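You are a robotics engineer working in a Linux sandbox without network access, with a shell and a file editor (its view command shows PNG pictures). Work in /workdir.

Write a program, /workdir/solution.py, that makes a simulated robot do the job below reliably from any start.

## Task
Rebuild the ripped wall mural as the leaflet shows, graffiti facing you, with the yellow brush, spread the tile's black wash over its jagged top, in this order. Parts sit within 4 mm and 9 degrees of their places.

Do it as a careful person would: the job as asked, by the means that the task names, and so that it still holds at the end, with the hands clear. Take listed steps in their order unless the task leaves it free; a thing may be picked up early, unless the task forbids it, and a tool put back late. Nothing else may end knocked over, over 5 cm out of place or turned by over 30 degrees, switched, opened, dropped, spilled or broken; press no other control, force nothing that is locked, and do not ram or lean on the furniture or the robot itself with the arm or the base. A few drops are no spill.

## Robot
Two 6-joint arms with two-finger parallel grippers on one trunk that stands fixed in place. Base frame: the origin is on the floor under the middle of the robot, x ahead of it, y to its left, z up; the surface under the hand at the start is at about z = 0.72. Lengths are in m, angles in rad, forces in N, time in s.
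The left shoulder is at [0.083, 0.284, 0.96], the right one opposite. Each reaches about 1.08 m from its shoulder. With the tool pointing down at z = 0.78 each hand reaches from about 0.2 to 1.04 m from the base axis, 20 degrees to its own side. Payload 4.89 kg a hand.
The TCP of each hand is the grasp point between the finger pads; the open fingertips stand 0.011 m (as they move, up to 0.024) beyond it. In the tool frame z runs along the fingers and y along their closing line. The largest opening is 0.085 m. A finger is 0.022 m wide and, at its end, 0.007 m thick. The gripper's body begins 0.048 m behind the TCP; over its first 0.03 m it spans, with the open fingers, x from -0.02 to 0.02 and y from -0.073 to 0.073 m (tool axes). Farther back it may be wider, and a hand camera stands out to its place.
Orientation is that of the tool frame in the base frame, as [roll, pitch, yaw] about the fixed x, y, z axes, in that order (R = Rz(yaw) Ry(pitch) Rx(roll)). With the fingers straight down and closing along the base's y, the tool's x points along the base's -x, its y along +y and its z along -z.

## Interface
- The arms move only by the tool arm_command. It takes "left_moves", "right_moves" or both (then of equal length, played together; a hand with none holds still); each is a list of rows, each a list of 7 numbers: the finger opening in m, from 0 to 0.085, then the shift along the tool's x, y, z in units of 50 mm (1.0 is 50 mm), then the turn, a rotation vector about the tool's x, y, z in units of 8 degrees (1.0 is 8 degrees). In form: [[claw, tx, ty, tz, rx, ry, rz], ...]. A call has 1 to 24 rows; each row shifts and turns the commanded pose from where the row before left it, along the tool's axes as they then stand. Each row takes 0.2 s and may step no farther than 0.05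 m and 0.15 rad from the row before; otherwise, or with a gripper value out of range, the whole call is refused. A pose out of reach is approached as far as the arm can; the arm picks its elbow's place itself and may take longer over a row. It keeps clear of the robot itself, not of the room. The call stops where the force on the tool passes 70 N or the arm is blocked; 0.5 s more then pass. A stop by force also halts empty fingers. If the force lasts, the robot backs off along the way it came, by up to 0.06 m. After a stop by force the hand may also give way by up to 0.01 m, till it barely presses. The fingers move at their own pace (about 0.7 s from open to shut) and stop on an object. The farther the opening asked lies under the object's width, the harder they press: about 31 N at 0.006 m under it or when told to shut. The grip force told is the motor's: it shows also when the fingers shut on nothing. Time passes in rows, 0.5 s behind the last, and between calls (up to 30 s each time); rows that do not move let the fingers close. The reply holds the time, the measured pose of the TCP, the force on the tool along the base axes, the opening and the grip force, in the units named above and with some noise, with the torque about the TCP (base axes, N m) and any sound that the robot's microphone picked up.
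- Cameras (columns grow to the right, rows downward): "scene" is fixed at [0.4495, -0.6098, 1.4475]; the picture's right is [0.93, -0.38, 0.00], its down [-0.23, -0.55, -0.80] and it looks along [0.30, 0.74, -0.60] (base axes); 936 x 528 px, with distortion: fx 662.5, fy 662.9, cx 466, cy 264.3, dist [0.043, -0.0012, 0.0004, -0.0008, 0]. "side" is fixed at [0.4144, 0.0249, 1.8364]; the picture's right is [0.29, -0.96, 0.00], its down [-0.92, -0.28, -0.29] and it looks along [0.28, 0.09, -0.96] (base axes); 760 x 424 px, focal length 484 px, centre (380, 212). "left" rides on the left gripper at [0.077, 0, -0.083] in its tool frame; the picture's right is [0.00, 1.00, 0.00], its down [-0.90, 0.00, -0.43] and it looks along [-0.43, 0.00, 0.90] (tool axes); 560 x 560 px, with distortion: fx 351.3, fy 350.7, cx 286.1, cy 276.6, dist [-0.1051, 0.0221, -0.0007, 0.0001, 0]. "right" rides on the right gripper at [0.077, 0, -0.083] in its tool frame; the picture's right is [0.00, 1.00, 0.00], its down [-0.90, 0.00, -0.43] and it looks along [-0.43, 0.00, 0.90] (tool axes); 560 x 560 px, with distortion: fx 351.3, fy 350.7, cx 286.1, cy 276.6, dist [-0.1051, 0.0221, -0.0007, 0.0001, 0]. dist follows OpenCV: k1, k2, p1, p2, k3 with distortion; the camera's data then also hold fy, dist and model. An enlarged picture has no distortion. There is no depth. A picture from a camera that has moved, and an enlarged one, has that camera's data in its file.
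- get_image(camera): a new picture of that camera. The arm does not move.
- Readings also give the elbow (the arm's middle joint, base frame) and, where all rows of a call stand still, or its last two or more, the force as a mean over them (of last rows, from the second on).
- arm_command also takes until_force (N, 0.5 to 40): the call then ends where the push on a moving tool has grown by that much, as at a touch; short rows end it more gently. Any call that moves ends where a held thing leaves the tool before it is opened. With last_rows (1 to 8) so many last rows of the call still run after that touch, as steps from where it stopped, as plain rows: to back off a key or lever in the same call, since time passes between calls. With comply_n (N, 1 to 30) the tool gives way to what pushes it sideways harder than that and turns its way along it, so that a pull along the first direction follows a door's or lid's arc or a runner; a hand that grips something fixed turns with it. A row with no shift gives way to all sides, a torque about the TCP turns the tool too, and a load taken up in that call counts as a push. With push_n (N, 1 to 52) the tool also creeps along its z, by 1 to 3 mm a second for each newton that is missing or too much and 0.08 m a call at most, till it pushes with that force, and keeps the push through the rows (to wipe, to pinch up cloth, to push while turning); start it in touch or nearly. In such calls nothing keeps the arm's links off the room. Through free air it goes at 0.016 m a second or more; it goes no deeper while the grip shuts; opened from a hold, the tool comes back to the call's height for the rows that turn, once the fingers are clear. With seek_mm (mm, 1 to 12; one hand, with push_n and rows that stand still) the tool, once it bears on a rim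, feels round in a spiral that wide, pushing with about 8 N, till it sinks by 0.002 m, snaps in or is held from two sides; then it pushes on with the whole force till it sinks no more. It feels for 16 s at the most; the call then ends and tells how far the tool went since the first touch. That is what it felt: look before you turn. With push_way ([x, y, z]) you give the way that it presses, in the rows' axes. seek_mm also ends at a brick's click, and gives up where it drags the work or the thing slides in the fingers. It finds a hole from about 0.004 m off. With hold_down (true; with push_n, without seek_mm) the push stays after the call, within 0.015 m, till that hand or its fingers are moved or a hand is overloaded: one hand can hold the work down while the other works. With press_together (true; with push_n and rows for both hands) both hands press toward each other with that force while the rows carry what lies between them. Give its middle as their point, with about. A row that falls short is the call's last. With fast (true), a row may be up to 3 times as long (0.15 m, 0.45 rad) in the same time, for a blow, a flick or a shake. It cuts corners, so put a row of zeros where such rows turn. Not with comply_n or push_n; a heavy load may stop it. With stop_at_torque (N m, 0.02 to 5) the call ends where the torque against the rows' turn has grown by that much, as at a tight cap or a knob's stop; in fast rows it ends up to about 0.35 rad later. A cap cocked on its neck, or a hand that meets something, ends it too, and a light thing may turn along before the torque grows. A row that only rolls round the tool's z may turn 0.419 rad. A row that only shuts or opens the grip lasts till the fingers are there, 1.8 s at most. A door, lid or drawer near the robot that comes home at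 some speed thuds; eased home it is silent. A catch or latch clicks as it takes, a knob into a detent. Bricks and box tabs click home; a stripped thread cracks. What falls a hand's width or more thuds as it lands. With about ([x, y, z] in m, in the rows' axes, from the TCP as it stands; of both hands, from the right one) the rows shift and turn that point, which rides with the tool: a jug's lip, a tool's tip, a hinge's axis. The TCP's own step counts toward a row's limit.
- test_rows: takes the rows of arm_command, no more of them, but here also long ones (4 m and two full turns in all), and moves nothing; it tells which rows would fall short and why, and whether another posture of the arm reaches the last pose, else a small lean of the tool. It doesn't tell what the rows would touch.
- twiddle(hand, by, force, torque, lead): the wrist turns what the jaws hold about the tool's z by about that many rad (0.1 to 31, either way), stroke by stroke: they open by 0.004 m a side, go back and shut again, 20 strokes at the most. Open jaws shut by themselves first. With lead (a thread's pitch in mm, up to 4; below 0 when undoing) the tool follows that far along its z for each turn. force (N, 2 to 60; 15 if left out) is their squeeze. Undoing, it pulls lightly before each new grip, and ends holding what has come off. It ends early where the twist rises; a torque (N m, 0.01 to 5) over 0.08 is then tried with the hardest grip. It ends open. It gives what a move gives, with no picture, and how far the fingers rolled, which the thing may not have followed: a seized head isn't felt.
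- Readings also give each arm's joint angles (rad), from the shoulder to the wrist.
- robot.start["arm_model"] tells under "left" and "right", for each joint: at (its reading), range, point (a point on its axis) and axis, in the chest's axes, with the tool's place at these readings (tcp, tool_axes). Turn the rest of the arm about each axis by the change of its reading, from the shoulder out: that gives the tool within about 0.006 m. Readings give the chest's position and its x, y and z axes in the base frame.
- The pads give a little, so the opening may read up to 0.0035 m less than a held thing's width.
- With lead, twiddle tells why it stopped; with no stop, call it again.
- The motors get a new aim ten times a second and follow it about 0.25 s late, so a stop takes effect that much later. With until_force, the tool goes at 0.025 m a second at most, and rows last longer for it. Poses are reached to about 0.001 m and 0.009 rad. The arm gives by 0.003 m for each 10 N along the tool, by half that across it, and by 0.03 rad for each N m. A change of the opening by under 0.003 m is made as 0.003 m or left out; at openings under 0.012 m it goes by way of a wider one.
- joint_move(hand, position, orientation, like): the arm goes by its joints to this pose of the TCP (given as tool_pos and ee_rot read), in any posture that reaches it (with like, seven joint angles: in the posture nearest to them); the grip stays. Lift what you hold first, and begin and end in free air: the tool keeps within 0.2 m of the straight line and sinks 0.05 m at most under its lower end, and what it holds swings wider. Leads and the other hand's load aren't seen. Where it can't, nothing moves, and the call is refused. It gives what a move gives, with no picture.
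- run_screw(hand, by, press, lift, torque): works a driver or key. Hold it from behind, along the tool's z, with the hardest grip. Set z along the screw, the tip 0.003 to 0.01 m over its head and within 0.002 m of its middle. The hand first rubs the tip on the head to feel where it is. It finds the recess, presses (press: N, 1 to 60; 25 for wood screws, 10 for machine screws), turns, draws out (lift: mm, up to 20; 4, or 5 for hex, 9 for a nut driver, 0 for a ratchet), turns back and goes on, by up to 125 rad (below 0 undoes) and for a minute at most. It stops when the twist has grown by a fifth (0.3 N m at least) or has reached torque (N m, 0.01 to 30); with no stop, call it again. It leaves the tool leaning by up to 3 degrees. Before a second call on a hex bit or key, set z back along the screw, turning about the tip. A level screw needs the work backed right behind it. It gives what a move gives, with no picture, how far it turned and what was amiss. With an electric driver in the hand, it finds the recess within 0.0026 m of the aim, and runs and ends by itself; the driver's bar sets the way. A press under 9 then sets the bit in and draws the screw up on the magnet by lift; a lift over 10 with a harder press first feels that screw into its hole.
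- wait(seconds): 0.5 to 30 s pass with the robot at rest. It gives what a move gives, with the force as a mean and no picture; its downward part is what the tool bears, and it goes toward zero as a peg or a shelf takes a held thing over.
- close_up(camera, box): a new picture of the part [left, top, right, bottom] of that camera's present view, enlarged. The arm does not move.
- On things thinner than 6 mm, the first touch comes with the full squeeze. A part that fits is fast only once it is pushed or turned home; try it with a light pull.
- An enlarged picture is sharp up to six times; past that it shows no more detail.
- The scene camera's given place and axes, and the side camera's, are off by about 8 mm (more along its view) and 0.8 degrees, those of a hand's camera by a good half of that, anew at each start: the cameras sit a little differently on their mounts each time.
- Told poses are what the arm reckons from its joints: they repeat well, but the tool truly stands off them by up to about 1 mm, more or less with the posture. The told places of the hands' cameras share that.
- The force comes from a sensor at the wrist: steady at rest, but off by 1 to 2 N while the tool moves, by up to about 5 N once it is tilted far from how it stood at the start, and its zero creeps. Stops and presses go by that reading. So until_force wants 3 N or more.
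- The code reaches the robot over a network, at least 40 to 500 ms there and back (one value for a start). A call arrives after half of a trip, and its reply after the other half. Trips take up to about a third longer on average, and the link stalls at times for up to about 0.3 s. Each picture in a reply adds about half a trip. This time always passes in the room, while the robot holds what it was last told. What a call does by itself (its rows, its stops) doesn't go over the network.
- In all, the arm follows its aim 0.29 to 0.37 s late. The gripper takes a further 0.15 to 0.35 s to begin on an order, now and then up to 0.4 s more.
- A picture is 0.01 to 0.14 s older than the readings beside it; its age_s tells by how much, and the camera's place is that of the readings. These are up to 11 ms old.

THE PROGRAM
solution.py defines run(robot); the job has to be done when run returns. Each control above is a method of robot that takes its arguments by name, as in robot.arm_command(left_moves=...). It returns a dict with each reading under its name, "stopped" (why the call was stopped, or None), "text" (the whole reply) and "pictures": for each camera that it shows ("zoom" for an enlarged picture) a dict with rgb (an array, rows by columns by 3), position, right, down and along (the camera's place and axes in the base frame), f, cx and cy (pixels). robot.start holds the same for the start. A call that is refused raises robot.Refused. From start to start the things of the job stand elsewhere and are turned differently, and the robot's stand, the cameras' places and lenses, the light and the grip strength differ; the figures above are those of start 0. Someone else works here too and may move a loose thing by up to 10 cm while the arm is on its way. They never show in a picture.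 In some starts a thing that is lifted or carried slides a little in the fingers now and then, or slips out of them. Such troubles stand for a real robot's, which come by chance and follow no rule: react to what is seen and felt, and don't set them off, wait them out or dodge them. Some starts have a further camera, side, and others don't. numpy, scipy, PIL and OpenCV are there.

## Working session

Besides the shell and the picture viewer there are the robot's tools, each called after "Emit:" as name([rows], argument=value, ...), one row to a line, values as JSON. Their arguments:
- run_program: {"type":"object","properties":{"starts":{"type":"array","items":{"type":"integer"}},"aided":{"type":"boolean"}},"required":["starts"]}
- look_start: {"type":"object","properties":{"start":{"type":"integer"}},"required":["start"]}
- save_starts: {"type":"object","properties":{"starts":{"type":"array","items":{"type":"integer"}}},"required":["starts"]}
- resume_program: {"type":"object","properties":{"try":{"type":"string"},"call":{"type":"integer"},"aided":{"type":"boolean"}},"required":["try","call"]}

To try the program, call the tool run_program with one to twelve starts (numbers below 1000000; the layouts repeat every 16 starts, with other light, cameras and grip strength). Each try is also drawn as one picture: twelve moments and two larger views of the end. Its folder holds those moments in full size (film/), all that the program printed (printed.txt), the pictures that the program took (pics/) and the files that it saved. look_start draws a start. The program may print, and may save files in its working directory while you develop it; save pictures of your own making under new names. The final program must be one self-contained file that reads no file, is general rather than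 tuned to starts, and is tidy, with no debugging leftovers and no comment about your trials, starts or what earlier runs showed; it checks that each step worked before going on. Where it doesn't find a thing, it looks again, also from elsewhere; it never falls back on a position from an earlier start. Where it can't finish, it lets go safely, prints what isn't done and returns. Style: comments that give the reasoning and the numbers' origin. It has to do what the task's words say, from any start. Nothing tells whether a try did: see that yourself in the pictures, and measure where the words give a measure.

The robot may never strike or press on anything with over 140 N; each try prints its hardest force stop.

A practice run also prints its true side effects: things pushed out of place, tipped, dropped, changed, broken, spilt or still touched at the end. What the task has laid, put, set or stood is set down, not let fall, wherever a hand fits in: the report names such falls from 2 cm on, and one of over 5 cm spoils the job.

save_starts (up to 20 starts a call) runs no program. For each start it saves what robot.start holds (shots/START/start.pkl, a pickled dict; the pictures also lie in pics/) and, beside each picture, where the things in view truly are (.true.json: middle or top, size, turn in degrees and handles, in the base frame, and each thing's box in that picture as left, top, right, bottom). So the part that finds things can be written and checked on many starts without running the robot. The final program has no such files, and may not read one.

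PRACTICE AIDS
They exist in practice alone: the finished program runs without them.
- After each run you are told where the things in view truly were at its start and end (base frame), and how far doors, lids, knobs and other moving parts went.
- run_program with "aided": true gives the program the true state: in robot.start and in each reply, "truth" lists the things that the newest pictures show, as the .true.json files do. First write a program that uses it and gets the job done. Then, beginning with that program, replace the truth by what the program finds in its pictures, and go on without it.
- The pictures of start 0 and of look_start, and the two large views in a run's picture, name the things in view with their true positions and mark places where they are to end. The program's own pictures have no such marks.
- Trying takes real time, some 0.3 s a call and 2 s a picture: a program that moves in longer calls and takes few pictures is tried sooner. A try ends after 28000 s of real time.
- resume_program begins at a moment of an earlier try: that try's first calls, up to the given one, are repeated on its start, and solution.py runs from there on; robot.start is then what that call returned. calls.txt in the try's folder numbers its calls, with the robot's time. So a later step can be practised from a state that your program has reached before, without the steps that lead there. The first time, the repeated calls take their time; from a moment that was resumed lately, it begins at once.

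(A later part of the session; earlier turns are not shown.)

View /workdir/runs/049_start70/film.png

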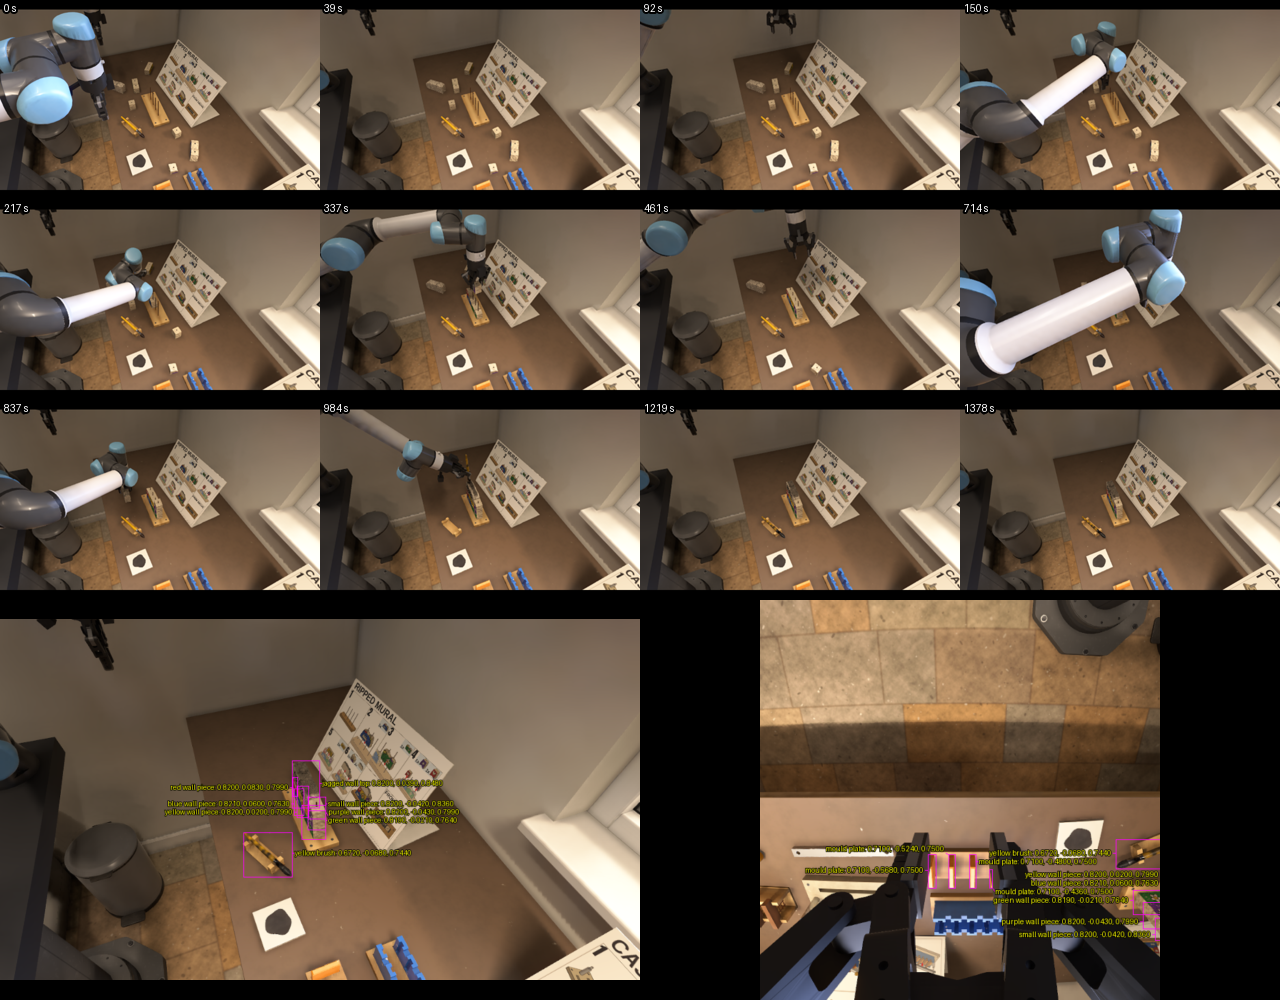

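View /workdir/dev/tops.png

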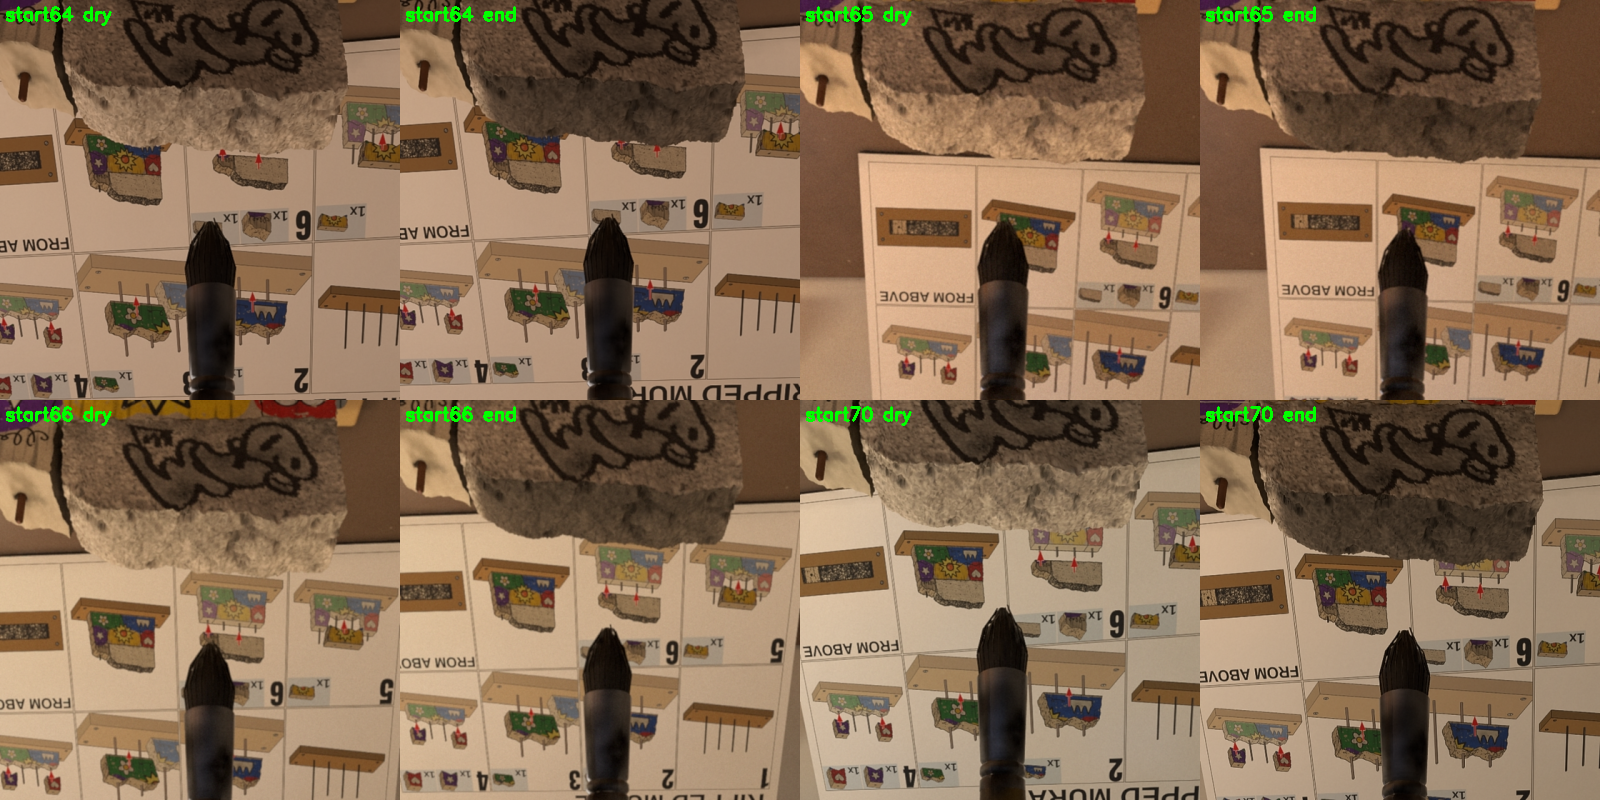

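```bash
cd /workdir; grep -n "not in the fingers any more\|no hand got at\|has shifted in the fingers" solution.py; ls runs/049_start70/pics | grep png | wc -l; ls runs/049_start70/pics | grep png | tr '\n' ' '; echo; awk '$1>=180' runs/049_start70/calls.txt | awk '{printf "%s:%s:%s  ", $1,$2,substr($4,1,3)} END{print ""}' | fold -w 200
```

```text
1453:                raise Trouble('the brush has shifted in the fingers')
1639:                raise Trouble(f'the {thing.name} is not in the fingers any more') from trouble
1786:            raise Trouble(f'no hand got at the {piece.name}')
1833:            raise Trouble('no hand got at the brush')
152
000_left.png 000_right.png 000_scene.png 000_side.png 004_zoom.png 006_zoom.png 009_zoom.png 013_zoom.png 017_zoom.png 020_zoom.png 025_zoom.png 028_zoom.png 032_zoom.png 036_zoom.png 039_zoom.png 041_zoom.png 044_zoom.png 046_zoom.png 048_zoom.png 054_zoom.png 056_zoom.png 059_zoom.png 061_zoom.png 063_zoom.png 066_zoom.png 070_zoom.png 072_zoom.png 076_zoom.png 084_zoom.png 086_zoom.png 089_zoom.png 095_zoom.png 100_zoom.png 104_zoom.png 121_zoom.png 124_zoom.png 127_zoom.png 146_zoom.png 149_zoom.png 153_zoom.png 172_zoom.png 178_zoom.png 182_zoom.png 200_zoom.png 205_zoom.png 210_zoom.png 229_zoom.png 234_zoom.png 237_zoom.png 247_zoom.png 249_zoom.png 252_zoom.png 254_zoom.png 258_zoom.png 261_zoom.png 263_zoom.png 265_zoom.png 267_zoom.png 269_zoom.png 275_zoom.png 277_zoom.png 279_zoom.png 281_zoom.png 285_zoom.png 287_zoom.png 289_zoom.png 291_zoom.png 294_zoom.png 296_zoom.png 300_zoom.png 302_zoom.png 306_zoom.png 318_zoom.png 320_zoom.png 324_zoom.png 333_zoom.png 335_zoom.png 337_zoom.png 339_zoom.png 342_zoom.png 346_zoom.png 348_zoom.png 350_zoom.png 352_zoom.png 354_zoom.png 360_zoom.png 363_zoom.png 378_zoom.png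 383_zoom.png 387_zoom.png 399_zoom.png 401_zoom.png 404_zoom.png 406_zoom.png 409_zoom.png 411_zoom.png 413_zoom.png 415_zoom.png 417_zoom.png 419_zoom.png 421_zoom.png 425_zoom.png 428_zoom.png 440_zoom.png 442_zoom.png 445_zoom.png 447_zoom.png 452_zoom.png 454_zoom.png 456_zoom.png 458_zoom.png 460_zoom.png 462_zoom.png 464_zoom.png 469_zoom.png 474_zoom.png 491_zoom.png 497_zoom.png 501_zoom.png 505_zoom.png 506_zoom.png 512_zoom.png 527_zoom.png 528_zoom.png 547_zoom.png 548_zoom.png 566_zoom.png 569_zoom.png 570_zoom.png 588_zoom.png 589_zoom.png 607_zoom.png 609_zoom.png 611_zoom.png 613_zoom.png 617_zoom.png 619_zoom.png 621_zoom.png 623_zoom.png 625_zoom.png 627_zoom.png 630_zoom.png 632_zoom.png 639_zoom.png 642_zoom.png 646_zoom.png 647_zoom.png 665_zoom.png 666_zoom.png 683_zoom.png 692_zoom.png 694_zoom.png 
180:389.3:arm  181:390.9:wai  182:391.8:arm  183:393.4:wai  184:394.9:arm  185:400.4:arm  186:402.4:arm  187:404.7:arm  188:409.0:arm  189:410.3:arm  190:411.9:arm  191:414.1:arm  192:414.1:clo  193:4
18.3:arm  194:419.9:wai  195:423.4:arm  196:423.5:clo  197:424.5:arm  198:427.3:arm  199:427.4:clo  200:428.8:arm  201:430.2:arm  202:431.3:arm  203:432.2:arm  204:434.0:arm  205:434.9:arm  206:437.3:
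arm  207:439.0:arm  208:439.1:clo  209:441.3:arm  210:441.3:clo  211:443.5:arm  212:445.1:wai  213:445.1:clo  214:447.3:arm  215:447.4:clo  216:450.5:arm  217:452.1:wai  218:456.2:arm  219:456.4:clo  
220:460.9:arm  221:461.1:clo  222:463.3:arm  223:463.4:clo  224:465.5:arm  225:465.6:clo  226:467.6:arm  227:467.6:clo  228:469.8:arm  229:469.9:clo  230:483.5:arm  231:485.0:wai  232:487.9:arm  233:4
89.5:wai  234:489.6:clo  235:491.8:arm  236:491.8:clo  237:494.2:arm  238:494.3:clo  239:496.4:arm  240:496.5:clo  241:500.3:arm  242:501.9:wai  243:505.3:arm  244:505.5:clo  245:507.4:arm  246:507.5:
clo  247:509.7:arm  248:509.8:clo  249:511.9:arm  250:512.0:clo  251:515.0:arm  252:515.0:clo  253:517.2:arm  254:517.3:clo  255:529.5:arm  256:533.4:arm  257:535.0:wai  258:535.1:clo  259:540.1:arm  
260:540.2:clo  261:541.1:arm  262:544.0:arm  263:544.1:clo  264:545.6:arm  265:547.1:arm  266:548.6:arm  267:549.5:arm  268:551.1:arm  269:555.6:arm  270:558.7:arm  271:561.9:arm  272:563.2:arm  273:5
64.9:arm  274:568.0:arm  275:568.0:clo  276:570.8:arm  277:570.9:clo  278:571.9:arm  279:574.8:arm  280:574.9:clo  281:576.2:arm  282:577.7:arm  283:579.4:arm  284:580.2:arm  285:582.0:arm  286:582.9:
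arm  287:585.5:arm  288:587.8:arm  289:587.9:clo  290:590.0:arm  291:590.1:clo  292:592.3:arm  293:592.3:clo  294:594.5:arm  295:594.6:clo  296:597.5:arm  297:601.5:arm  298:601.5:clo  299:605.3:arm  
300:606.9:wai  301:606.9:clo  302:609.3:arm  303:609.4:clo  304:611.5:arm  305:611.6:clo  306:613.6:arm  307:613.6:clo  308:615.6:arm  309:615.7:clo  310:629.0:arm  311:630.6:wai  312:636.1:arm  313:6
37.4:arm  314:637.5:clo  315:638.4:arm  316:641.3:arm  317:641.4:clo  318:642.7:arm  319:644.2:arm  320:645.7:arm  321:646.6:arm  322:648.3:arm  323:651.5:arm  324:653.1:arm  325:658.6:arm  326:659.7:
arm  327:661.2:arm  328:665.6:arm  329:666.9:arm  330:668.4:arm  331:670.5:arm  332:670.6:clo  333:675.5:arm  334:680.4:arm  335:682.0:wai  336:682.1:clo  337:683.0:arm  338:684.6:wai  339:687.5:arm  
340:687.6:clo  341:688.9:arm  342:690.5:arm  343:692.2:arm  344:693.1:arm  345:694.8:arm  346:697.8:arm  347:698.7:arm  348:699.8:arm  349:702.9:arm  350:706.0:arm  351:707.6:wai  352:707.7:clo  353:7
09.9:arm  354:709.9:clo  355:714.1:arm  356:714.2:clo  357:716.3:arm  358:716.4:clo  359:719.6:arm  360:723.5:arm  361:723.5:clo  362:728.1:arm  363:728.2:clo  364:730.3:arm  365:730.4:clo  366:732.6:
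arm  367:732.7:clo  368:734.7:arm  369:734.8:clo  370:736.9:arm  371:737.0:clo  372:746.0:arm  373:746.1:clo  374:752.5:arm  375:754.4:arm  376:754.5:clo  377:755.5:arm  378:758.3:arm  379:758.4:clo  
380:759.8:arm  381:761.2:arm  382:762.5:arm  383:763.4:arm  384:765.1:arm  385:767.1:arm  386:768.0:arm  387:769.0:arm  388:772.1:arm  389:775.0:arm  390:776.6:wai  391:776.7:clo  392:778.9:arm  393:7
79.0:clo  394:781.1:arm  395:782.7:wai  396:782.8:clo  397:784.9:arm  398:785.0:clo  399:788.8:arm  400:790.4:wai  401:794.1:arm  402:794.1:clo  403:797.7:arm  404:797.8:clo  405:799.9:arm  406:800.0:
clo  407:802.1:arm  408:802.2:clo  409:804.0:arm  410:804.1:clo  411:806.2:arm  412:806.3:clo  413:817.7:arm  414:817.8:clo  415:824.2:arm  416:825.1:arm  417:830.2:arm  418:831.8:wai  419:831.9:clo  
420:832.8:arm  421:834.4:wai  422:837.3:arm  423:837.4:clo  424:838.7:arm  425:840.1:arm  426:841.4:arm  427:842.3:arm  428:844.0:arm  429:849.6:arm  430:851.1:wai  431:852.8:arm  432:854.7:arm  433:8
60.2:arm  434:862.7:arm  435:863.6:arm  436:867.5:arm  437:869.2:arm  438:870.5:arm  439:872.7:arm  440:872.8:clo  441:876.8:arm  442:878.4:wai  443:882.7:arm  444:884.3:wai  445:884.4:clo  446:885.5:
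arm  447:887.1:wai  448:889.9:arm  449:890.0:clo  450:891.6:arm  451:893.3:arm  452:898.6:arm  453:898.6:clo  454:898.8:clo  455:903.3:arm  456:907.8:arm  457:909.1:arm  458:912.0:arm  459:913.5:wai  
460:913.6:clo  461:915.3:arm  462:916.8:arm  463:920.7:arm  464:925.8:arm  465:930.9:arm  466:936.0:arm  467:941.1:arm  468:946.1:arm  469:947.4:arm  470:951.0:arm  471:952.1:arm  472:955.6:arm  473:9
57.2:wai  474:957.3:clo  475:957.5:clo  476:962.2:arm  477:966.2:arm  478:967.7:arm  479:972.0:arm  480:973.6:wai  481:975.1:arm  482:978.6:arm  483:983.7:arm  484:988.7:arm  485:993.8:arm  486:998.9:
arm  487:1004.0:arm  488:1005.1:arm  489:1008.4:arm  490:1009.5:arm  491:1013.0:arm  492:1014.5:wai  493:1014.6:clo  494:1014.8:clo  495:1019.3:arm  496:1022.7:arm  497:1024.0:arm  498:1028.3:arm  499
:1029.9:wai  500:1031.4:arm  501:1035.0:arm  502:1040.1:arm  503:1045.2:arm  504:1050.3:arm  505:1055.4:arm  506:1060.5:arm  507:1061.5:arm  508:1064.9:arm  509:1066.0:arm  510:1067.7:arm  511:1067.8:
clo  512:1070.7:arm  513:1072.3:wai  514:1072.6:clo  515:1072.7:clo  516:1077.5:arm  517:1080.7:arm  518:1082.2:arm  519:1086.5:arm  520:1088.1:wai  521:1089.6:arm  522:1093.4:arm  523:1098.5:arm  524
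:1103.6:arm  525:1108.7:arm  526:1113.8:arm  527:1118.9:arm  528:1120.2:arm  529:1124.0:arm  530:1125.1:arm  531:1128.6:arm  532:1128.7:clo  533:1128.8:clo  534:1133.6:arm  535:1136.8:arm  536:1138.3:
arm  537:1139.2:arm  538:1141.3:arm  539:1146.5:arm  540:1149.7:arm  541:1151.9:arm  542:1153.2:arm  543:1154.9:arm  544:1157.4:arm  545:1162.9:arm  546:1164.5:wai  547:1166.6:arm  548:1168.1:wai  549
:1170.8:arm  550:1170.9:clo  551:1173.0:arm  552:1173.1:clo  553:1175.3:arm  554:1175.4:clo  555:1177.6:arm  556:1177.7:clo  557:1181.0:arm  558:1184.9:arm  559:1186.5:wai  560:1186.6:clo  561:1190.3:
arm  562:1190.4:clo  563:1192.8:arm  564:1192.8:clo  565:1195.0:arm  566:1195.1:clo  567:1197.0:arm  568:1197.1:clo  569:1199.1:arm  570:1199.2:clo  571:1205.0:arm  572:1206.6:wai  573:1206.7:clo  574
:1209.9:arm  575:1210.0:clo  576:1216.1:arm  577:1217.7:wai  578:1219.0:arm  579:1224.4:arm  580:1226.5:arm  581:1226.6:clo  582:1227.6:arm  583:1230.5:arm  584:1230.5:clo  585:1232.1:arm  586:1233.8:
arm  587:1239.1:arm  588:1239.1:clo  589:1239.3:clo  590:1243.8:arm  591:1247.9:arm  592:1249.4:arm  593:1253.7:arm  594:1255.3:wai  595:1256.8:arm  596:1260.3:arm  597:1265.4:arm  598:1270.5:arm  599
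:1275.6:arm  600:1280.7:arm  601:1285.8:arm  602:1286.9:arm  603:1290.3:arm  604:1291.4:arm  605:1294.9:arm  606:1295.0:clo  607:1295.1:clo  608:1299.7:arm  609:1303.3:arm  610:1304.6:arm  611:1308.9:
arm  612:1310.5:wai  613:1312.0:arm  614:1315.9:arm  615:1321.0:arm  616:1326.2:arm  617:1331.2:arm  618:1336.3:arm  619:1341.4:arm  620:1342.5:arm  621:1346.0:arm  622:1347.0:arm  623:1348.7:arm  624
:1348.8:clo  625:1354.2:arm  626:1355.7:wai  627:1358.8:arm  628:1361.8:arm  629:1363.1:arm  630:1364.8:arm  631:1367.7:arm  632:1367.8:clo  633:1370.1:arm  634:1370.2:clo  635:1375.9:arm  636:1378.2:
arm  
```

```bash
cd /workdir; cat > dev/m70.py <<'EOF'
import cv2, numpy as np, sys
names = sys.argv[2:]
tiles=[]
for n in names:
    im=cv2.imread(f'/workdir/runs/049_start70/pics/{n}_zoom.png')
    im=cv2.resize(im,(300,300),interpolation=cv2.INTER_AREA)
    cv2.putText(im,n,(5,22),0,0.7,(0,255,0),2)
    tiles.append(im)
while len(tiles)%6: tiles.append(np.zeros((300,300,3),np.uint8))
cv2.imwrite(sys.argv[1],np.vstack([np.hstack(tiles[i:i+6]) for i in range(0,len(tiles),6)]))
EOF
python3 -B dev/m70.py dev/m70a.png 229 234 237 247 249 252 254 258 302 306 318 320 324 333 335 337 360 363 378 383 387 399 401 404 425 428 440 442 445 447
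sed -n 1600,1660p solution.py; sed -n 1760,1878p solution.py
```

```text
        # spoils the second look but the first holds once more, the thing is there.
        for last in (False, True):
            pose = seen(pose)
            if pose is None:
                break
            there = (hand.play(blend(hand.aim, moved(pose @ take.tool, take.lift * 0.75)))
                     and hand.slide_to(pose @ take.tool, 5 * MM, until_force=6))
            if there and (last or seen(pose) is not None):
                return pose
            hand.slide_to(moved(pose @ take.tool, take.lift))
        raise Trouble(f'the {thing.name} is not where it was seen')

    @contextmanager
    def holding(self, thing, take):
        """Take the thing up; gives the pose it came from and its pose in the tool frame. If it is still in the
        hand when trouble ends the block, it is set back."""
        hand = take.hand
        self.failures[kind(take)] += 1
        pose = self.close_in(thing, take)
        # Closing centres the thing between the pads and lines it up with them; in their plane it stays put.
        held = inv(take.tool)
        held[[0, 2], 3] = (inv(hand.pose) @ pose)[[0, 2], 3]
        self.lose(thing, pose)
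        try:
            hand.load = load_of(thing, held)
            if thing is BRUSH:
                hand.grip(take.width - 7 * MM)  # the full grip, or the strokes would turn it in the fingers
            else:
                hand.close_on(take.width)
                hand.slide(take.lift / LIFT * 4 * MM)  # off the table, a piece held askew lines up and gets loose
                hand.close_on(take.width)
            if not (hand.holds() and hand.slide_to(moved(pose @ inv(held), take.lift)) and hand.holds()):
                raise Trouble(f'the {thing.name} did not come up')
            yield pose, held
        except Trouble as trouble:
            hand.grip(hand.opening)
            if not hand.holds():
                hand.load = None
                self.lose(thing, hand.pose, pose)
                raise Trouble(f'the {thing.name} is not in the fingers any more') from trouble
            hand.rise(max(0, SAFE_HEIGHT - hand.pose[2, 3]))
            self.set_down(hand, pose @ inv(held), take.lift)
            raise
        self.failures.clear()

    def set_down(self, hand, tool, lift=UP * LIFT):
        self.go(hand, moved(tool, lift))
        slow = lift / LIFT * (SAG + 3 * MM)
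        if hand.slide(slow - lift, 5 * MM, until_force=6):
            hand.slide(-1.6 * slow, 1.5 * MM, until_force=4)
        if not hand.holds():
            raise Trouble('the fingers are empty')
        hand.release()
        hand.slide_to(moved(tool, lift))

    def pusher(self, thing, by):
        """(hand, from, to): tool poses between which the fingertips push the thing along, or None."""
        way, points = by / norm(by), corners(thing.box(self.where[thing]))
        rear, parts = points[np.argsort(points @ way)[:4]], np.linspace(0, 1, 9)
        # The fingers come down 45 mm behind it, as their links stand out 40 mm. Their tips stand out 15 mm.
        behind = rear.mean(0) + way * ((rear[0] - rear.mean(0)) @ way - 45 * MM)

    def check_seat(self, piece):
        """Whether the piece sits on its rods, after pressing it home if need be. The picture tells its height
        within 3 mm, and the task allows 4 mm."""
        height = self.height_on_rods(piece)
        for _ in range(2):
            if height is not None and height > 3.5 * MM:
                self.where[piece] = moved(self.base @ piece.seat, UP * height)
                self.press(piece, height)
                height = self.height_on_rods(piece)
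        if height is None or height > 7 * MM:
            return False
        self.where[piece] = self.base @ piece.seat
        self.built.append(piece)
        return True

    def build(self, piece):
        """One move towards having the piece on its rods."""
        if piece not in self.where:
            if self.check_seat(piece):  # it may have dropped onto them
                return
            self.lose(piece)
            raise Trouble(f'the {piece.name} was not found')
        move = self.plan(piece)
        if move is None:
            self.shove(piece, self.next_move)
            raise Trouble(f'no hand got at the {piece.name}')
        piece, take, spot = move
        with self.holding(piece, take) as (_, held):
            if spot is None:
                self.mount(take.hand, piece, held)
            else:
                self.set_down(take.hand, spot @ inv(held))
        self.where[piece] = self.base @ piece.seat if spot is None else spot
        if spot is None:
            if not self.check_seat(piece):
                self.lose(piece, self.where[piece])
                raise Trouble(f'the {piece.name} does not show on its rods')
            return
        view = self.view_face(piece, spot, (60, 70))
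        pose = find_again([view], piece, spot) if view else None
        if pose is None or best_likeness([view], piece, pose) <= ALIKE:
            self.lose(piece, spot)
            raise Trouble(f'the {piece.name} does not show where it was set down')
        self.where[piece] = pose
        self.unsure.discard(piece)

    # -- painting

    def gathering(self, brush):
        """A take with which the brush gets onto its rest, or None."""
        return next((take for take in self.takes(brush, self.where[brush], GATHERING_GRASPS)
                     if take.hand.reaches((self.home @ take.tool)[None])[0]
                     and self.can_carry(brush, take, moved(self.home, UP * LIFT))), None)

    def paint(self):
        """One move towards having the top washed and the brush back on its rest."""
        if BRUSH not in self.where or self.home is None or TILE not in self.where and not self.painter.done:
            raise Trouble('the brush, its rest or the tile was not found')
        take = None
        if self.brush_at_home() and not self.painter.done:
            over = self.painter.plumb(apply(self.where[TILE], UP * 0.1))
            take = next((take for take in self.takes(BRUSH, self.where[BRUSH], PAINTING_GRASPS)
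                         if self.can_carry(BRUSH, take, over)), None)
        if take:
            with self.holding(BRUSH, take) as (pose, held):
                self.painter.wash(take.hand, held)
                self.set_down(take.hand, pose @ inv(held), take.lift)
        elif take := self.gathering(BRUSH):
            with self.holding(BRUSH, take) as (_, held):
                self.set_down(take.hand, self.home @ inv(held))
        else:
            self.shove(BRUSH, self.gathering)
            raise Trouble('no hand got at the brush')
        self.measure_brush(self.home)
        if not self.brush_at_home():
            raise Trouble('the brush does not show on its rest')

    # -- the whole

    def persist(self, step, done):
        """Repeat a step till it is done. After trouble things may have moved, so the table is looked over anew."""
        stale = not self.surveys
        for _ in range(14):
            try:
                if stale:
                    self.survey()
                step()
                stale = False
            except Trouble as trouble:
                print(f'{trouble}; looking again')
                self.retreat()
                stale = True
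            if done():
                return
        raise Trouble('fourteen attempts were not enough')

    def work(self):
        self.find_plate()
        for piece in PIECES:
            self.persist(lambda: self.build(piece), lambda: piece in self.built)
        self.persist(self.paint, lambda: self.painter.done and self.brush_at_home())


def run(robot):
    job = Job(robot)
    try:
        job.work()
        print('The mural is rebuilt and its top is washed.')
    except Trouble as trouble:
        left = [f'mounting the {piece.name}' for piece in PIECES if piece not in job.built]
        left.append('laying the brush back' if job.painter.done else 'the wash')
        print(f'Gave up, as {trouble}. Not done: {", ".join(left)}.')
        with suppress(Trouble):
            job.retreat()
    for hand in job.hands:
        with suppress(Trouble):
            job.park(hand)
```

View /workdir/dev/m70a.png

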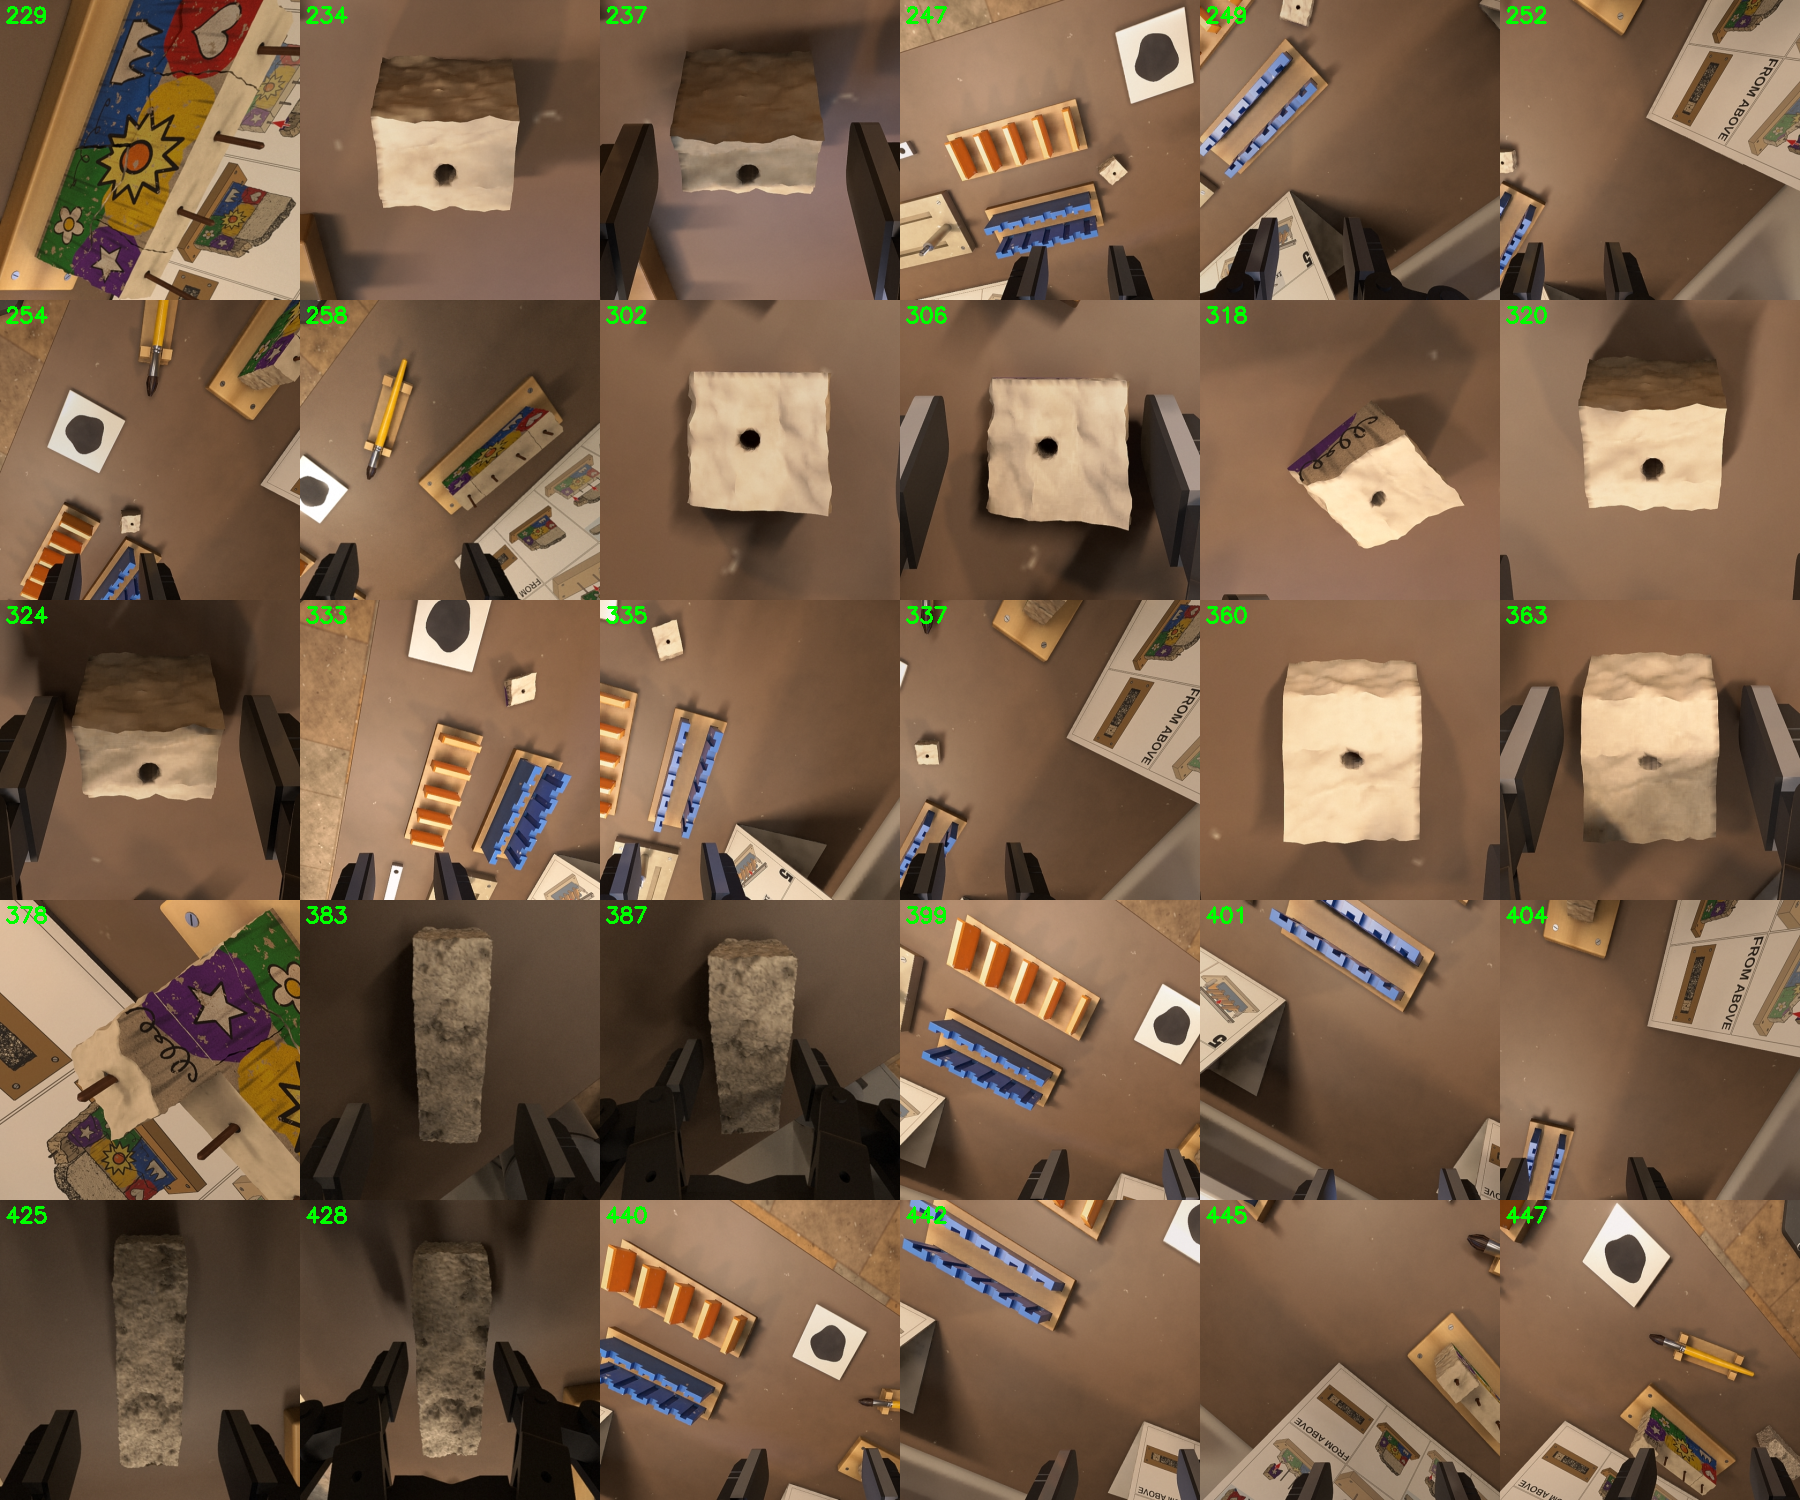

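```bash
cd /workdir; grep -n "def close_on" -A32 solution.py; grep -n "def holds" -A10 solution.py; grep -n "def grip" -A16 solution.py; cat dev/probe.py; echo ----; cat dev/probe3.py
```

```text
733:    def close_on(self, width):
734-        """Plaster breaks under the full grip, so close in the smallest steps that the gripper makes, till it holds."""
735-        while not self.holds() and self.opening > width - 9 * MM:
736-            self.grip(min(self.opening - 3.2 * MM, width + 3 * MM))
737-
738-    def release(self):
739-        self.grip(self.width + ROOM)
740-        self.load = None
741-
742-    # -- looking
743-
744-    def look(self, target, size):
745-        """A close-up that takes in `size` metres around the target, as far as the camera's field allows."""
746-        local = apply(inv(self.pose @ MOUNT @ self.mount_error), target)
747-        plane = local[:2] / local[2]
748-        k1, k2 = self.lens.get('dist', (0, 0))[:2]
749-        pixel = (plane * (1 + k1 * (plane @ plane) + k2 * (plane @ plane) ** 2) * self.lens['f']
750-                 + (self.lens['cx'], self.lens['cy']))
751-        full = np.array(self.lens['rgb'].shape[1::-1])
752-        half = np.clip(size / 2 / local[2] * self.lens['f'], full.min() / 12, full.min() / 2)
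753-        pixel = np.clip(pixel, half, full - half)
754-        reply = self.call('close_up', camera=self.side, box=[float(v) for v in (*pixel - half, *pixel + half)])
755-        return View(reply['pictures']['zoom'], self)
756-
757-    def viewpoints(self, eye, targets, obstacles):
758-        """Tool poses that put the camera at `eye` with the targets in sight, the handiest first."""
759-        poses = moved(ATTITUDES, eye - ATTITUDES[:, :3, :3] @ MOUNT[:3, 3])
760-        local = (np.asarray(targets) - eye) @ (poses[:, :3, :3] @ MOUNT[:3, :3])
761-        x, y = (local[..., :2] / np.maximum(local[..., 2:], 1e-3)).transpose(2, 0, 1)
762-        # The field ends 0.75 focal lengths off its axis; the fingers come in from 0.12 below it.
763-        poses = poses[((np.abs(x) < 0.72) & (y > -0.72) & (y < 0.12)).all(1) & self.reaches(poses)]
764-        poses = poses[self.clearance(poses, obstacles, self.opening) > 15 * MM]
765-        roll = self.posture(np.concatenate([[self.aim], poses]))[1]
728:    def holds(self):
729-        """Whether the fingers press on something that keeps them from closing as far as they were told.
730-        Idle fingers read under 1 N, the lightest grip 5 N."""
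731-        return self.width > self.opening + 1.5 * MM and self.squeeze > 2
732-
733-    def close_on(self, width):
734-        """Plaster breaks under the full grip, so close in the smallest steps that the gripper makes, till it holds."""
735-        while not self.holds() and self.opening > width - 9 * MM:
736-            self.grip(min(self.opening - 3.2 * MM, width + 3 * MM))
737-
738-    def release(self):
724:    def grip(self, opening):
725-        self.opening = opening
726-        self.play([self.aim])
727-
728-    def holds(self):
729-        """Whether the fingers press on something that keeps them from closing as far as they were told.
730-        Idle fingers read under 1 N, the lightest grip 5 N."""
731-        return self.width > self.opening + 1.5 * MM and self.squeeze > 2
732-
733-    def close_on(self, width):
734-        """Plaster breaks under the full grip, so close in the smallest steps that the gripper makes, till it holds."""
735-        while not self.holds() and self.opening > width - 9 * MM:
736-            self.grip(min(self.opening - 3.2 * MM, width + 3 * MM))
737-
738-    def release(self):
739-        self.grip(self.width + ROOM)
740-        self.load = None
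def run(robot):
    s = robot.start
    for k in ('left_tool_pos','left_ee_rot','left_contact_force','left_torque','left_gripper_width','left_grip_force','stopped'):
        print(k, s.get(k))
    r = robot.get_image(camera='scene')
    for t in r.get('truth') or []:
        if 'wall' in t['name']: print({k: v for k, v in t.items() if k not in ('box', 'handles')})
    r = robot.get_image(camera='left')
    robot.close_up(camera='scene', box=[480, 150, 660, 330])
----
def run(robot):
    s = robot.start
    print(s['text'])
    r = robot.get_image(camera='scene')
    for t in r.get('truth') or []:
        if 'green' in t['name'] or 'leaf' in t['name'] or 'blue' in t['name']: print({k: v for k, v in t.items() if k not in ('box', 'handles')})
    r = robot.get_image(camera='right')
    r = robot.get_image(camera='left')
```

```bash
cd /workdir; cat > dev/probe4.py <<'EOF'
def run(robot):
    s = robot.start
    for k in ('t', 'right_tool_pos', 'right_gripper_width', 'right_grip_force', 'right_contact_force',
              'left_tool_pos', 'left_gripper_width', 'left_grip_force', 'left_contact_force', 'stopped'):
        print(k, s.get(k))
    print(s['text'][:400])
EOF
cp dev/probe4.py solution.py
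```

```text
(no output)
```

Emit:
resume_program(try="049_start70", call=205)

```text
start 70: the program ran to its end; ended at 435 s after 0 calls; force stops 0; side effects: none; picture: runs/050_start70/film.png
truly, at the start (base frame, m): blue wall piece middle [0.908, -0.295, 0.743], turned -120.0 degrees; green wall piece middle [0.768, 0.228, 0.744], turned -97.0 degrees; red wall piece middle [0.869, -0.177, 0.741], turned 97.0 degrees; purple wall piece middle [0.705, 0.081, 0.741], turned 86.0 degrees; yellow wall piece middle [0.9, 0.363, 0.741], turned 55.0 degrees; small wall piece middle [0.781, -0.336, 0.736], turned -6.0 degrees; jagged wall top middle [0.649, 0.263, 0.748], turned -47.0 degrees; yellow brush middle [0.668, -0.066, 0.744], turned -65.0 degrees; wash tile middle [0.65, -0.25, 0.724], turned -87.0 degrees; brush rest middle [0.663, -0.058, 0.732], turned -65.0 degrees; mould plate middle [0.71, -0.392, 0.75], turned -90.0 degrees; mould plate middle [0.71, -0.436, 0.75], turned -90.0 degrees
truly, at the end (base frame, m): blue wall piece middle [0.82, 0.062, 0.763], turned -90.0 degrees; green wall piece middle [0.819, -0.021, 0.764], turned -90.0 degrees; red wall piece middle [0.819, 0.085, 0.799], turned -89.0 degrees; purple wall piece middle [0.82, -0.042, 0.8], turned -90.0 degrees; yellow wall piece middle [0.82, 0.021, 0.799], turned -90.0 degrees; small wall piece middle [0.795, -0.343, 0.736], turned 29.0 degrees; jagged wall top middle [0.649, 0.263, 0.748], turned -47.0 degrees; yellow brush middle [0.668, -0.066, 0.744], turned -65.0 degrees; mould plate middle [0.71, -0.392, 0.75], turned -90.0 degrees; mould plate middle [0.71, -0.436, 0.75], turned -90.0 degrees; mould side middle [0.826, -0.48, 0.756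], turned -90.0 degrees; mould plate middle [0.71, -0.48, 0.75], turned -90.0 degrees; mould side middle [0.874, -0.48, 0.756], turned 90.0 degrees; wash tile middle [0.65, -0.25, 0.724], turned -87.0 degrees; side holder middle [0.85, -0.48, 0.727], turned -90.0 degrees; plate holder middle [0.71, -0.48, 0.727], turned -90.0 degrees
t 434.9
right_tool_pos [0.781, -0.3358, 0.8263]
right_gripper_width 0.0313
right_grip_force 0.0
right_contact_force [0.2, -0.5, -0.2]
left_tool_pos [0.4181, 0.4186, 1.0813]
left_gripper_width 0.0525
left_grip_force 0.1
left_contact_force [0.4, -0.7, 0.1]
stopped None
t: 434.9
left_tool_pos: [0.4181, 0.4186, 1.0813]
left_ee_rot: [3.138, 0.005, 3.138]
left_contact_force: [0.4, -0.7, 0.1]
left_mean force: [0.22, -0.66, -0.03]
left_torque: [0.1, 0.06, -0.02]
left_gripper_width: 0.0525
left_grip_force: 0.1
left_joint angles: [-0.379, -0.386, 0.0, 2.037, 1.656, 1.573, -0.38]
left_elbow: [-0.086, 0.3541, 1.3541]
right_tool_pos: [0.781, -0.3358, 0.8263]
right_ee_rot:
```

Emit:
resume_program(try="049_start70", call=206)

```text
start 70: the program ran to its end; ended at 437 s after 0 calls; force stops 0; side effects: none; picture: runs/051_start70/film.png
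truly, at the start (base frame, m): blue wall piece middle [0.908, -0.295, 0.743], turned -120.0 degrees; green wall piece middle [0.768, 0.228, 0.744], turned -97.0 degrees; red wall piece middle [0.869, -0.177, 0.741], turned 97.0 degrees; purple wall piece middle [0.705, 0.081, 0.741], turned 86.0 degrees; yellow wall piece middle [0.9, 0.363, 0.741], turned 55.0 degrees; small wall piece middle [0.781, -0.336, 0.736], turned -6.0 degrees; jagged wall top middle [0.649, 0.263, 0.748], turned -47.0 degrees; yellow brush middle [0.668, -0.066, 0.744], turned -65.0 degrees; wash tile middle [0.65, -0.25, 0.724], turned -87.0 degrees; brush rest middle [0.663, -0.058, 0.732], turned -65.0 degrees; mould plate middle [0.71, -0.392, 0.75], turned -90.0 degrees; mould plate middle [0.71, -0.436, 0.75], turned -90.0 degrees
truly, at the end (base frame, m): blue wall piece middle [0.82, 0.062, 0.763], turned -90.0 degrees; green wall piece middle [0.819, -0.021, 0.764], turned -90.0 degrees; red wall piece middle [0.819, 0.085, 0.799], turned -89.0 degrees; purple wall piece middle [0.82, -0.042, 0.8], turned -90.0 degrees; yellow wall piece middle [0.82, 0.021, 0.799], turned -90.0 degrees; small wall piece middle [0.795, -0.343, 0.736], turned 29.0 degrees; jagged wall top middle [0.649, 0.263, 0.748], turned -47.0 degrees; yellow brush middle [0.668, -0.066, 0.744], turned -65.0 degrees; mould plate middle [0.71, -0.392, 0.75], turned -90.0 degrees; mould plate middle [0.71, -0.436, 0.75], turned -90.0 degrees; mould side middle [0.826, -0.48, 0.756], turned -90.0 degrees; mould plate middle [0.71, -0.48, 0.75], turned -90.0 degrees; mould side middle [0.874, -0.48, 0.756], turned 90.0 degrees; wash tile middle [0.65, -0.25, 0.724], turned -87.0 degrees; plate holder middle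 [0.71, -0.48, 0.727], turned -90.0 degrees; side holder middle [0.85, -0.48, 0.727], turned -90.0 degrees
t 437.3
right_tool_pos [0.7797, -0.3354, 0.9998]
right_gripper_width 0.0313
right_grip_force 0.0
right_contact_force [0.3, -0.6, 0.0]
left_tool_pos [0.4181, 0.4186, 1.0813]
left_gripper_width 0.0525
left_grip_force 0.0
left_contact_force [0.2, -0.9, -0.1]
stopped None
t: 437.3
left_tool_pos: [0.4181, 0.4186, 1.0813]
left_ee_rot: [3.138, 0.005, 3.138]
left_contact_force: [0.2, -0.9, -0.1]
left_torque: [0.12, 0.03, -0.02]
left_gripper_width: 0.0525
left_grip_force: 0.0
left_joint angles: [-0.379, -0.386, 0.0, 2.037, 1.656, 1.573, -0.38]
left_elbow: [-0.086, 0.3541, 1.3538]
right_tool_pos: [0.7797, -0.3354, 0.9998]
right_ee_rot: [-3.14, 0.181, 3.032]
right_contact
```

```bash
cd /workdir; cp dev/final_048.py solution.py; cmp solution.py dev/final_048.py && echo restored
```

```text
restored
```

```bash
cd /workdir; sed -i '$d' dev/probe4.py; cp dev/probe4.py solution.py; cat solution.py
```

```text
def run(robot):
    s = robot.start
    for k in ('t', 'right_tool_pos', 'right_gripper_width', 'right_grip_force', 'right_contact_force',
              'left_tool_pos', 'left_gripper_width', 'left_grip_force', 'left_contact_force', 'stopped'):
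        print(k, s.get(k))
```

Emit:
resume_program(try="049_start70", call=203)

```text
start 70: the program ran to its end; ended at 432 s after 0 calls; force stops 0; side effects: rip beige is still touched; picture: runs/052_start70/film.png
truly, at the start (base frame, m): blue wall piece middle [0.908, -0.295, 0.743], turned -120.0 degrees; green wall piece middle [0.768, 0.228, 0.744], turned -97.0 degrees; red wall piece middle [0.869, -0.177, 0.741], turned 97.0 degrees; purple wall piece middle [0.705, 0.081, 0.741], turned 86.0 degrees; yellow wall piece middle [0.9, 0.363, 0.741], turned 55.0 degrees; small wall piece middle [0.781, -0.336, 0.736], turned -6.0 degrees; jagged wall top middle [0.649, 0.263, 0.748], turned -47.0 degrees; yellow brush middle [0.668, -0.066, 0.744], turned -65.0 degrees; wash tile middle [0.65, -0.25, 0.724], turned -87.0 degrees; brush rest middle [0.663, -0.058, 0.732], turned -65.0 degrees; mould plate middle [0.71, -0.392, 0.75], turned -90.0 degrees; mould plate middle [0.71, -0.436, 0.75], turned -90.0 degrees
truly, at the end (base frame, m): blue wall piece middle [0.82, 0.062, 0.763], turned -90.0 degrees; green wall piece middle [0.819, -0.021, 0.764], turned -90.0 degrees; red wall piece middle [0.819, 0.085, 0.799], turned -89.0 degrees; purple wall piece middle [0.82, -0.042, 0.8], turned -90.0 degrees; yellow wall piece middle [0.82, 0.021, 0.799], turned -90.0 degrees; small wall piece middle [0.781, -0.336, 0.74], turned -6.0 degrees; jagged wall top middle [0.649, 0.263, 0.748], turned -47.0 degrees; yellow brush middle [0.668, -0.066, 0.744], turned -65.0 degrees; mould plate middle [0.71, -0.392, 0.75], turned -90.0 degrees; mould side middle [0.826, -0.48, 0.756], turned -90.0 degrees; wash tile middle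 [0.65, -0.25, 0.724], turned -87.0 degrees; side holder middle [0.85, -0.48, 0.727], turned -90.0 degrees; plate holder middle [0.71, -0.48, 0.727], turned -90.0 degrees; mould side middle [0.874, -0.48, 0.756], turned 90.0 degrees; brush rest middle [0.663, -0.058, 0.732], turned -65.0 degrees
t 432.2
right_tool_pos [0.7807, -0.3356, 0.7612]
right_gripper_width 0.0339
right_grip_force 10.7
right_contact_force [-0.2, -0.8, 0.0]
left_tool_pos [0.4181, 0.4186, 1.0812]
left_gripper_width 0.0525
left_grip_force 0.0
left_contact_force [-0.1, -0.7, -0.1]
stopped None
```

Emit:
resume_program(try="049_start70", call=204)

```text
start 70: the program ran to its end; ended at 434 s after 0 calls; force stops 0; side effects: none; picture: runs/053_start70/film.png
truly, at the start (base frame, m): blue wall piece middle [0.908, -0.295, 0.743], turned -120.0 degrees; green wall piece middle [0.768, 0.228, 0.744], turned -97.0 degrees; red wall piece middle [0.869, -0.177, 0.741], turned 97.0 degrees; purple wall piece middle [0.705, 0.081, 0.741], turned 86.0 degrees; yellow wall piece middle [0.9, 0.363, 0.741], turned 55.0 degrees; small wall piece middle [0.781, -0.336, 0.736], turned -6.0 degrees; jagged wall top middle [0.649, 0.263, 0.748], turned -47.0 degrees; yellow brush middle [0.668, -0.066, 0.744], turned -65.0 degrees; wash tile middle [0.65, -0.25, 0.724], turned -87.0 degrees; brush rest middle [0.663, -0.058, 0.732], turned -65.0 degrees; mould plate middle [0.71, -0.392, 0.75], turned -90.0 degrees; mould plate middle [0.71, -0.436, 0.75], turned -90.0 degrees
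truly, at the end (base frame, m): blue wall piece middle [0.82, 0.062, 0.763], turned -90.0 degrees; green wall piece middle [0.819, -0.021, 0.764], turned -90.0 degrees; red wall piece middle [0.819, 0.085, 0.799], turned -89.0 degrees; purple wall piece middle [0.82, -0.042, 0.8], turned -90.0 degrees; yellow wall piece middle [0.82, 0.021, 0.799], turned -90.0 degrees; small wall piece middle [0.795, -0.343, 0.736], turned 29.0 degrees; jagged wall top middle [0.649, 0.263, 0.748], turned -47.0 degrees; yellow brush middle [0.668, -0.066, 0.744], turned -65.0 degrees; mould plate middle [0.71, -0.392, 0.75], turned -90.0 degrees; mould plate middle [0.71, -0.436, 0.75], turned -90.0 degrees; mould side middle [0.826, -0.48, 0.756], turned -90.0 degrees; mould plate middle [0.71, -0.48, 0.75], turned -90.0 degrees; mould side middle [0.874, -0.48, 0.756], turned 90.0 degrees; wash tile middle [0.65, -0.25, 0.724], turned -87.0 degrees; side holder middle [0.85, -0.48, 0.727], turned -90.0 degrees; plate holder middle [0.71, -0.48, 0.727], turned -90.0 degrees
t 434.0
right_tool_pos [0.781, -0.3357, 0.8266]
right_gripper_width 0.0307
right_grip_force 0.0
right_contact_force [-0.3, -0.4, -0.3]
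left_tool_pos [0.4181, 0.4186, 1.0812]
left_gripper_width 0.0525
left_grip_force 0.0
left_contact_force [0.4, -0.5, -0.1]
stopped stopped in row 5 (right hand): the held thing left the tool; the commanded pose is now the measured one
```

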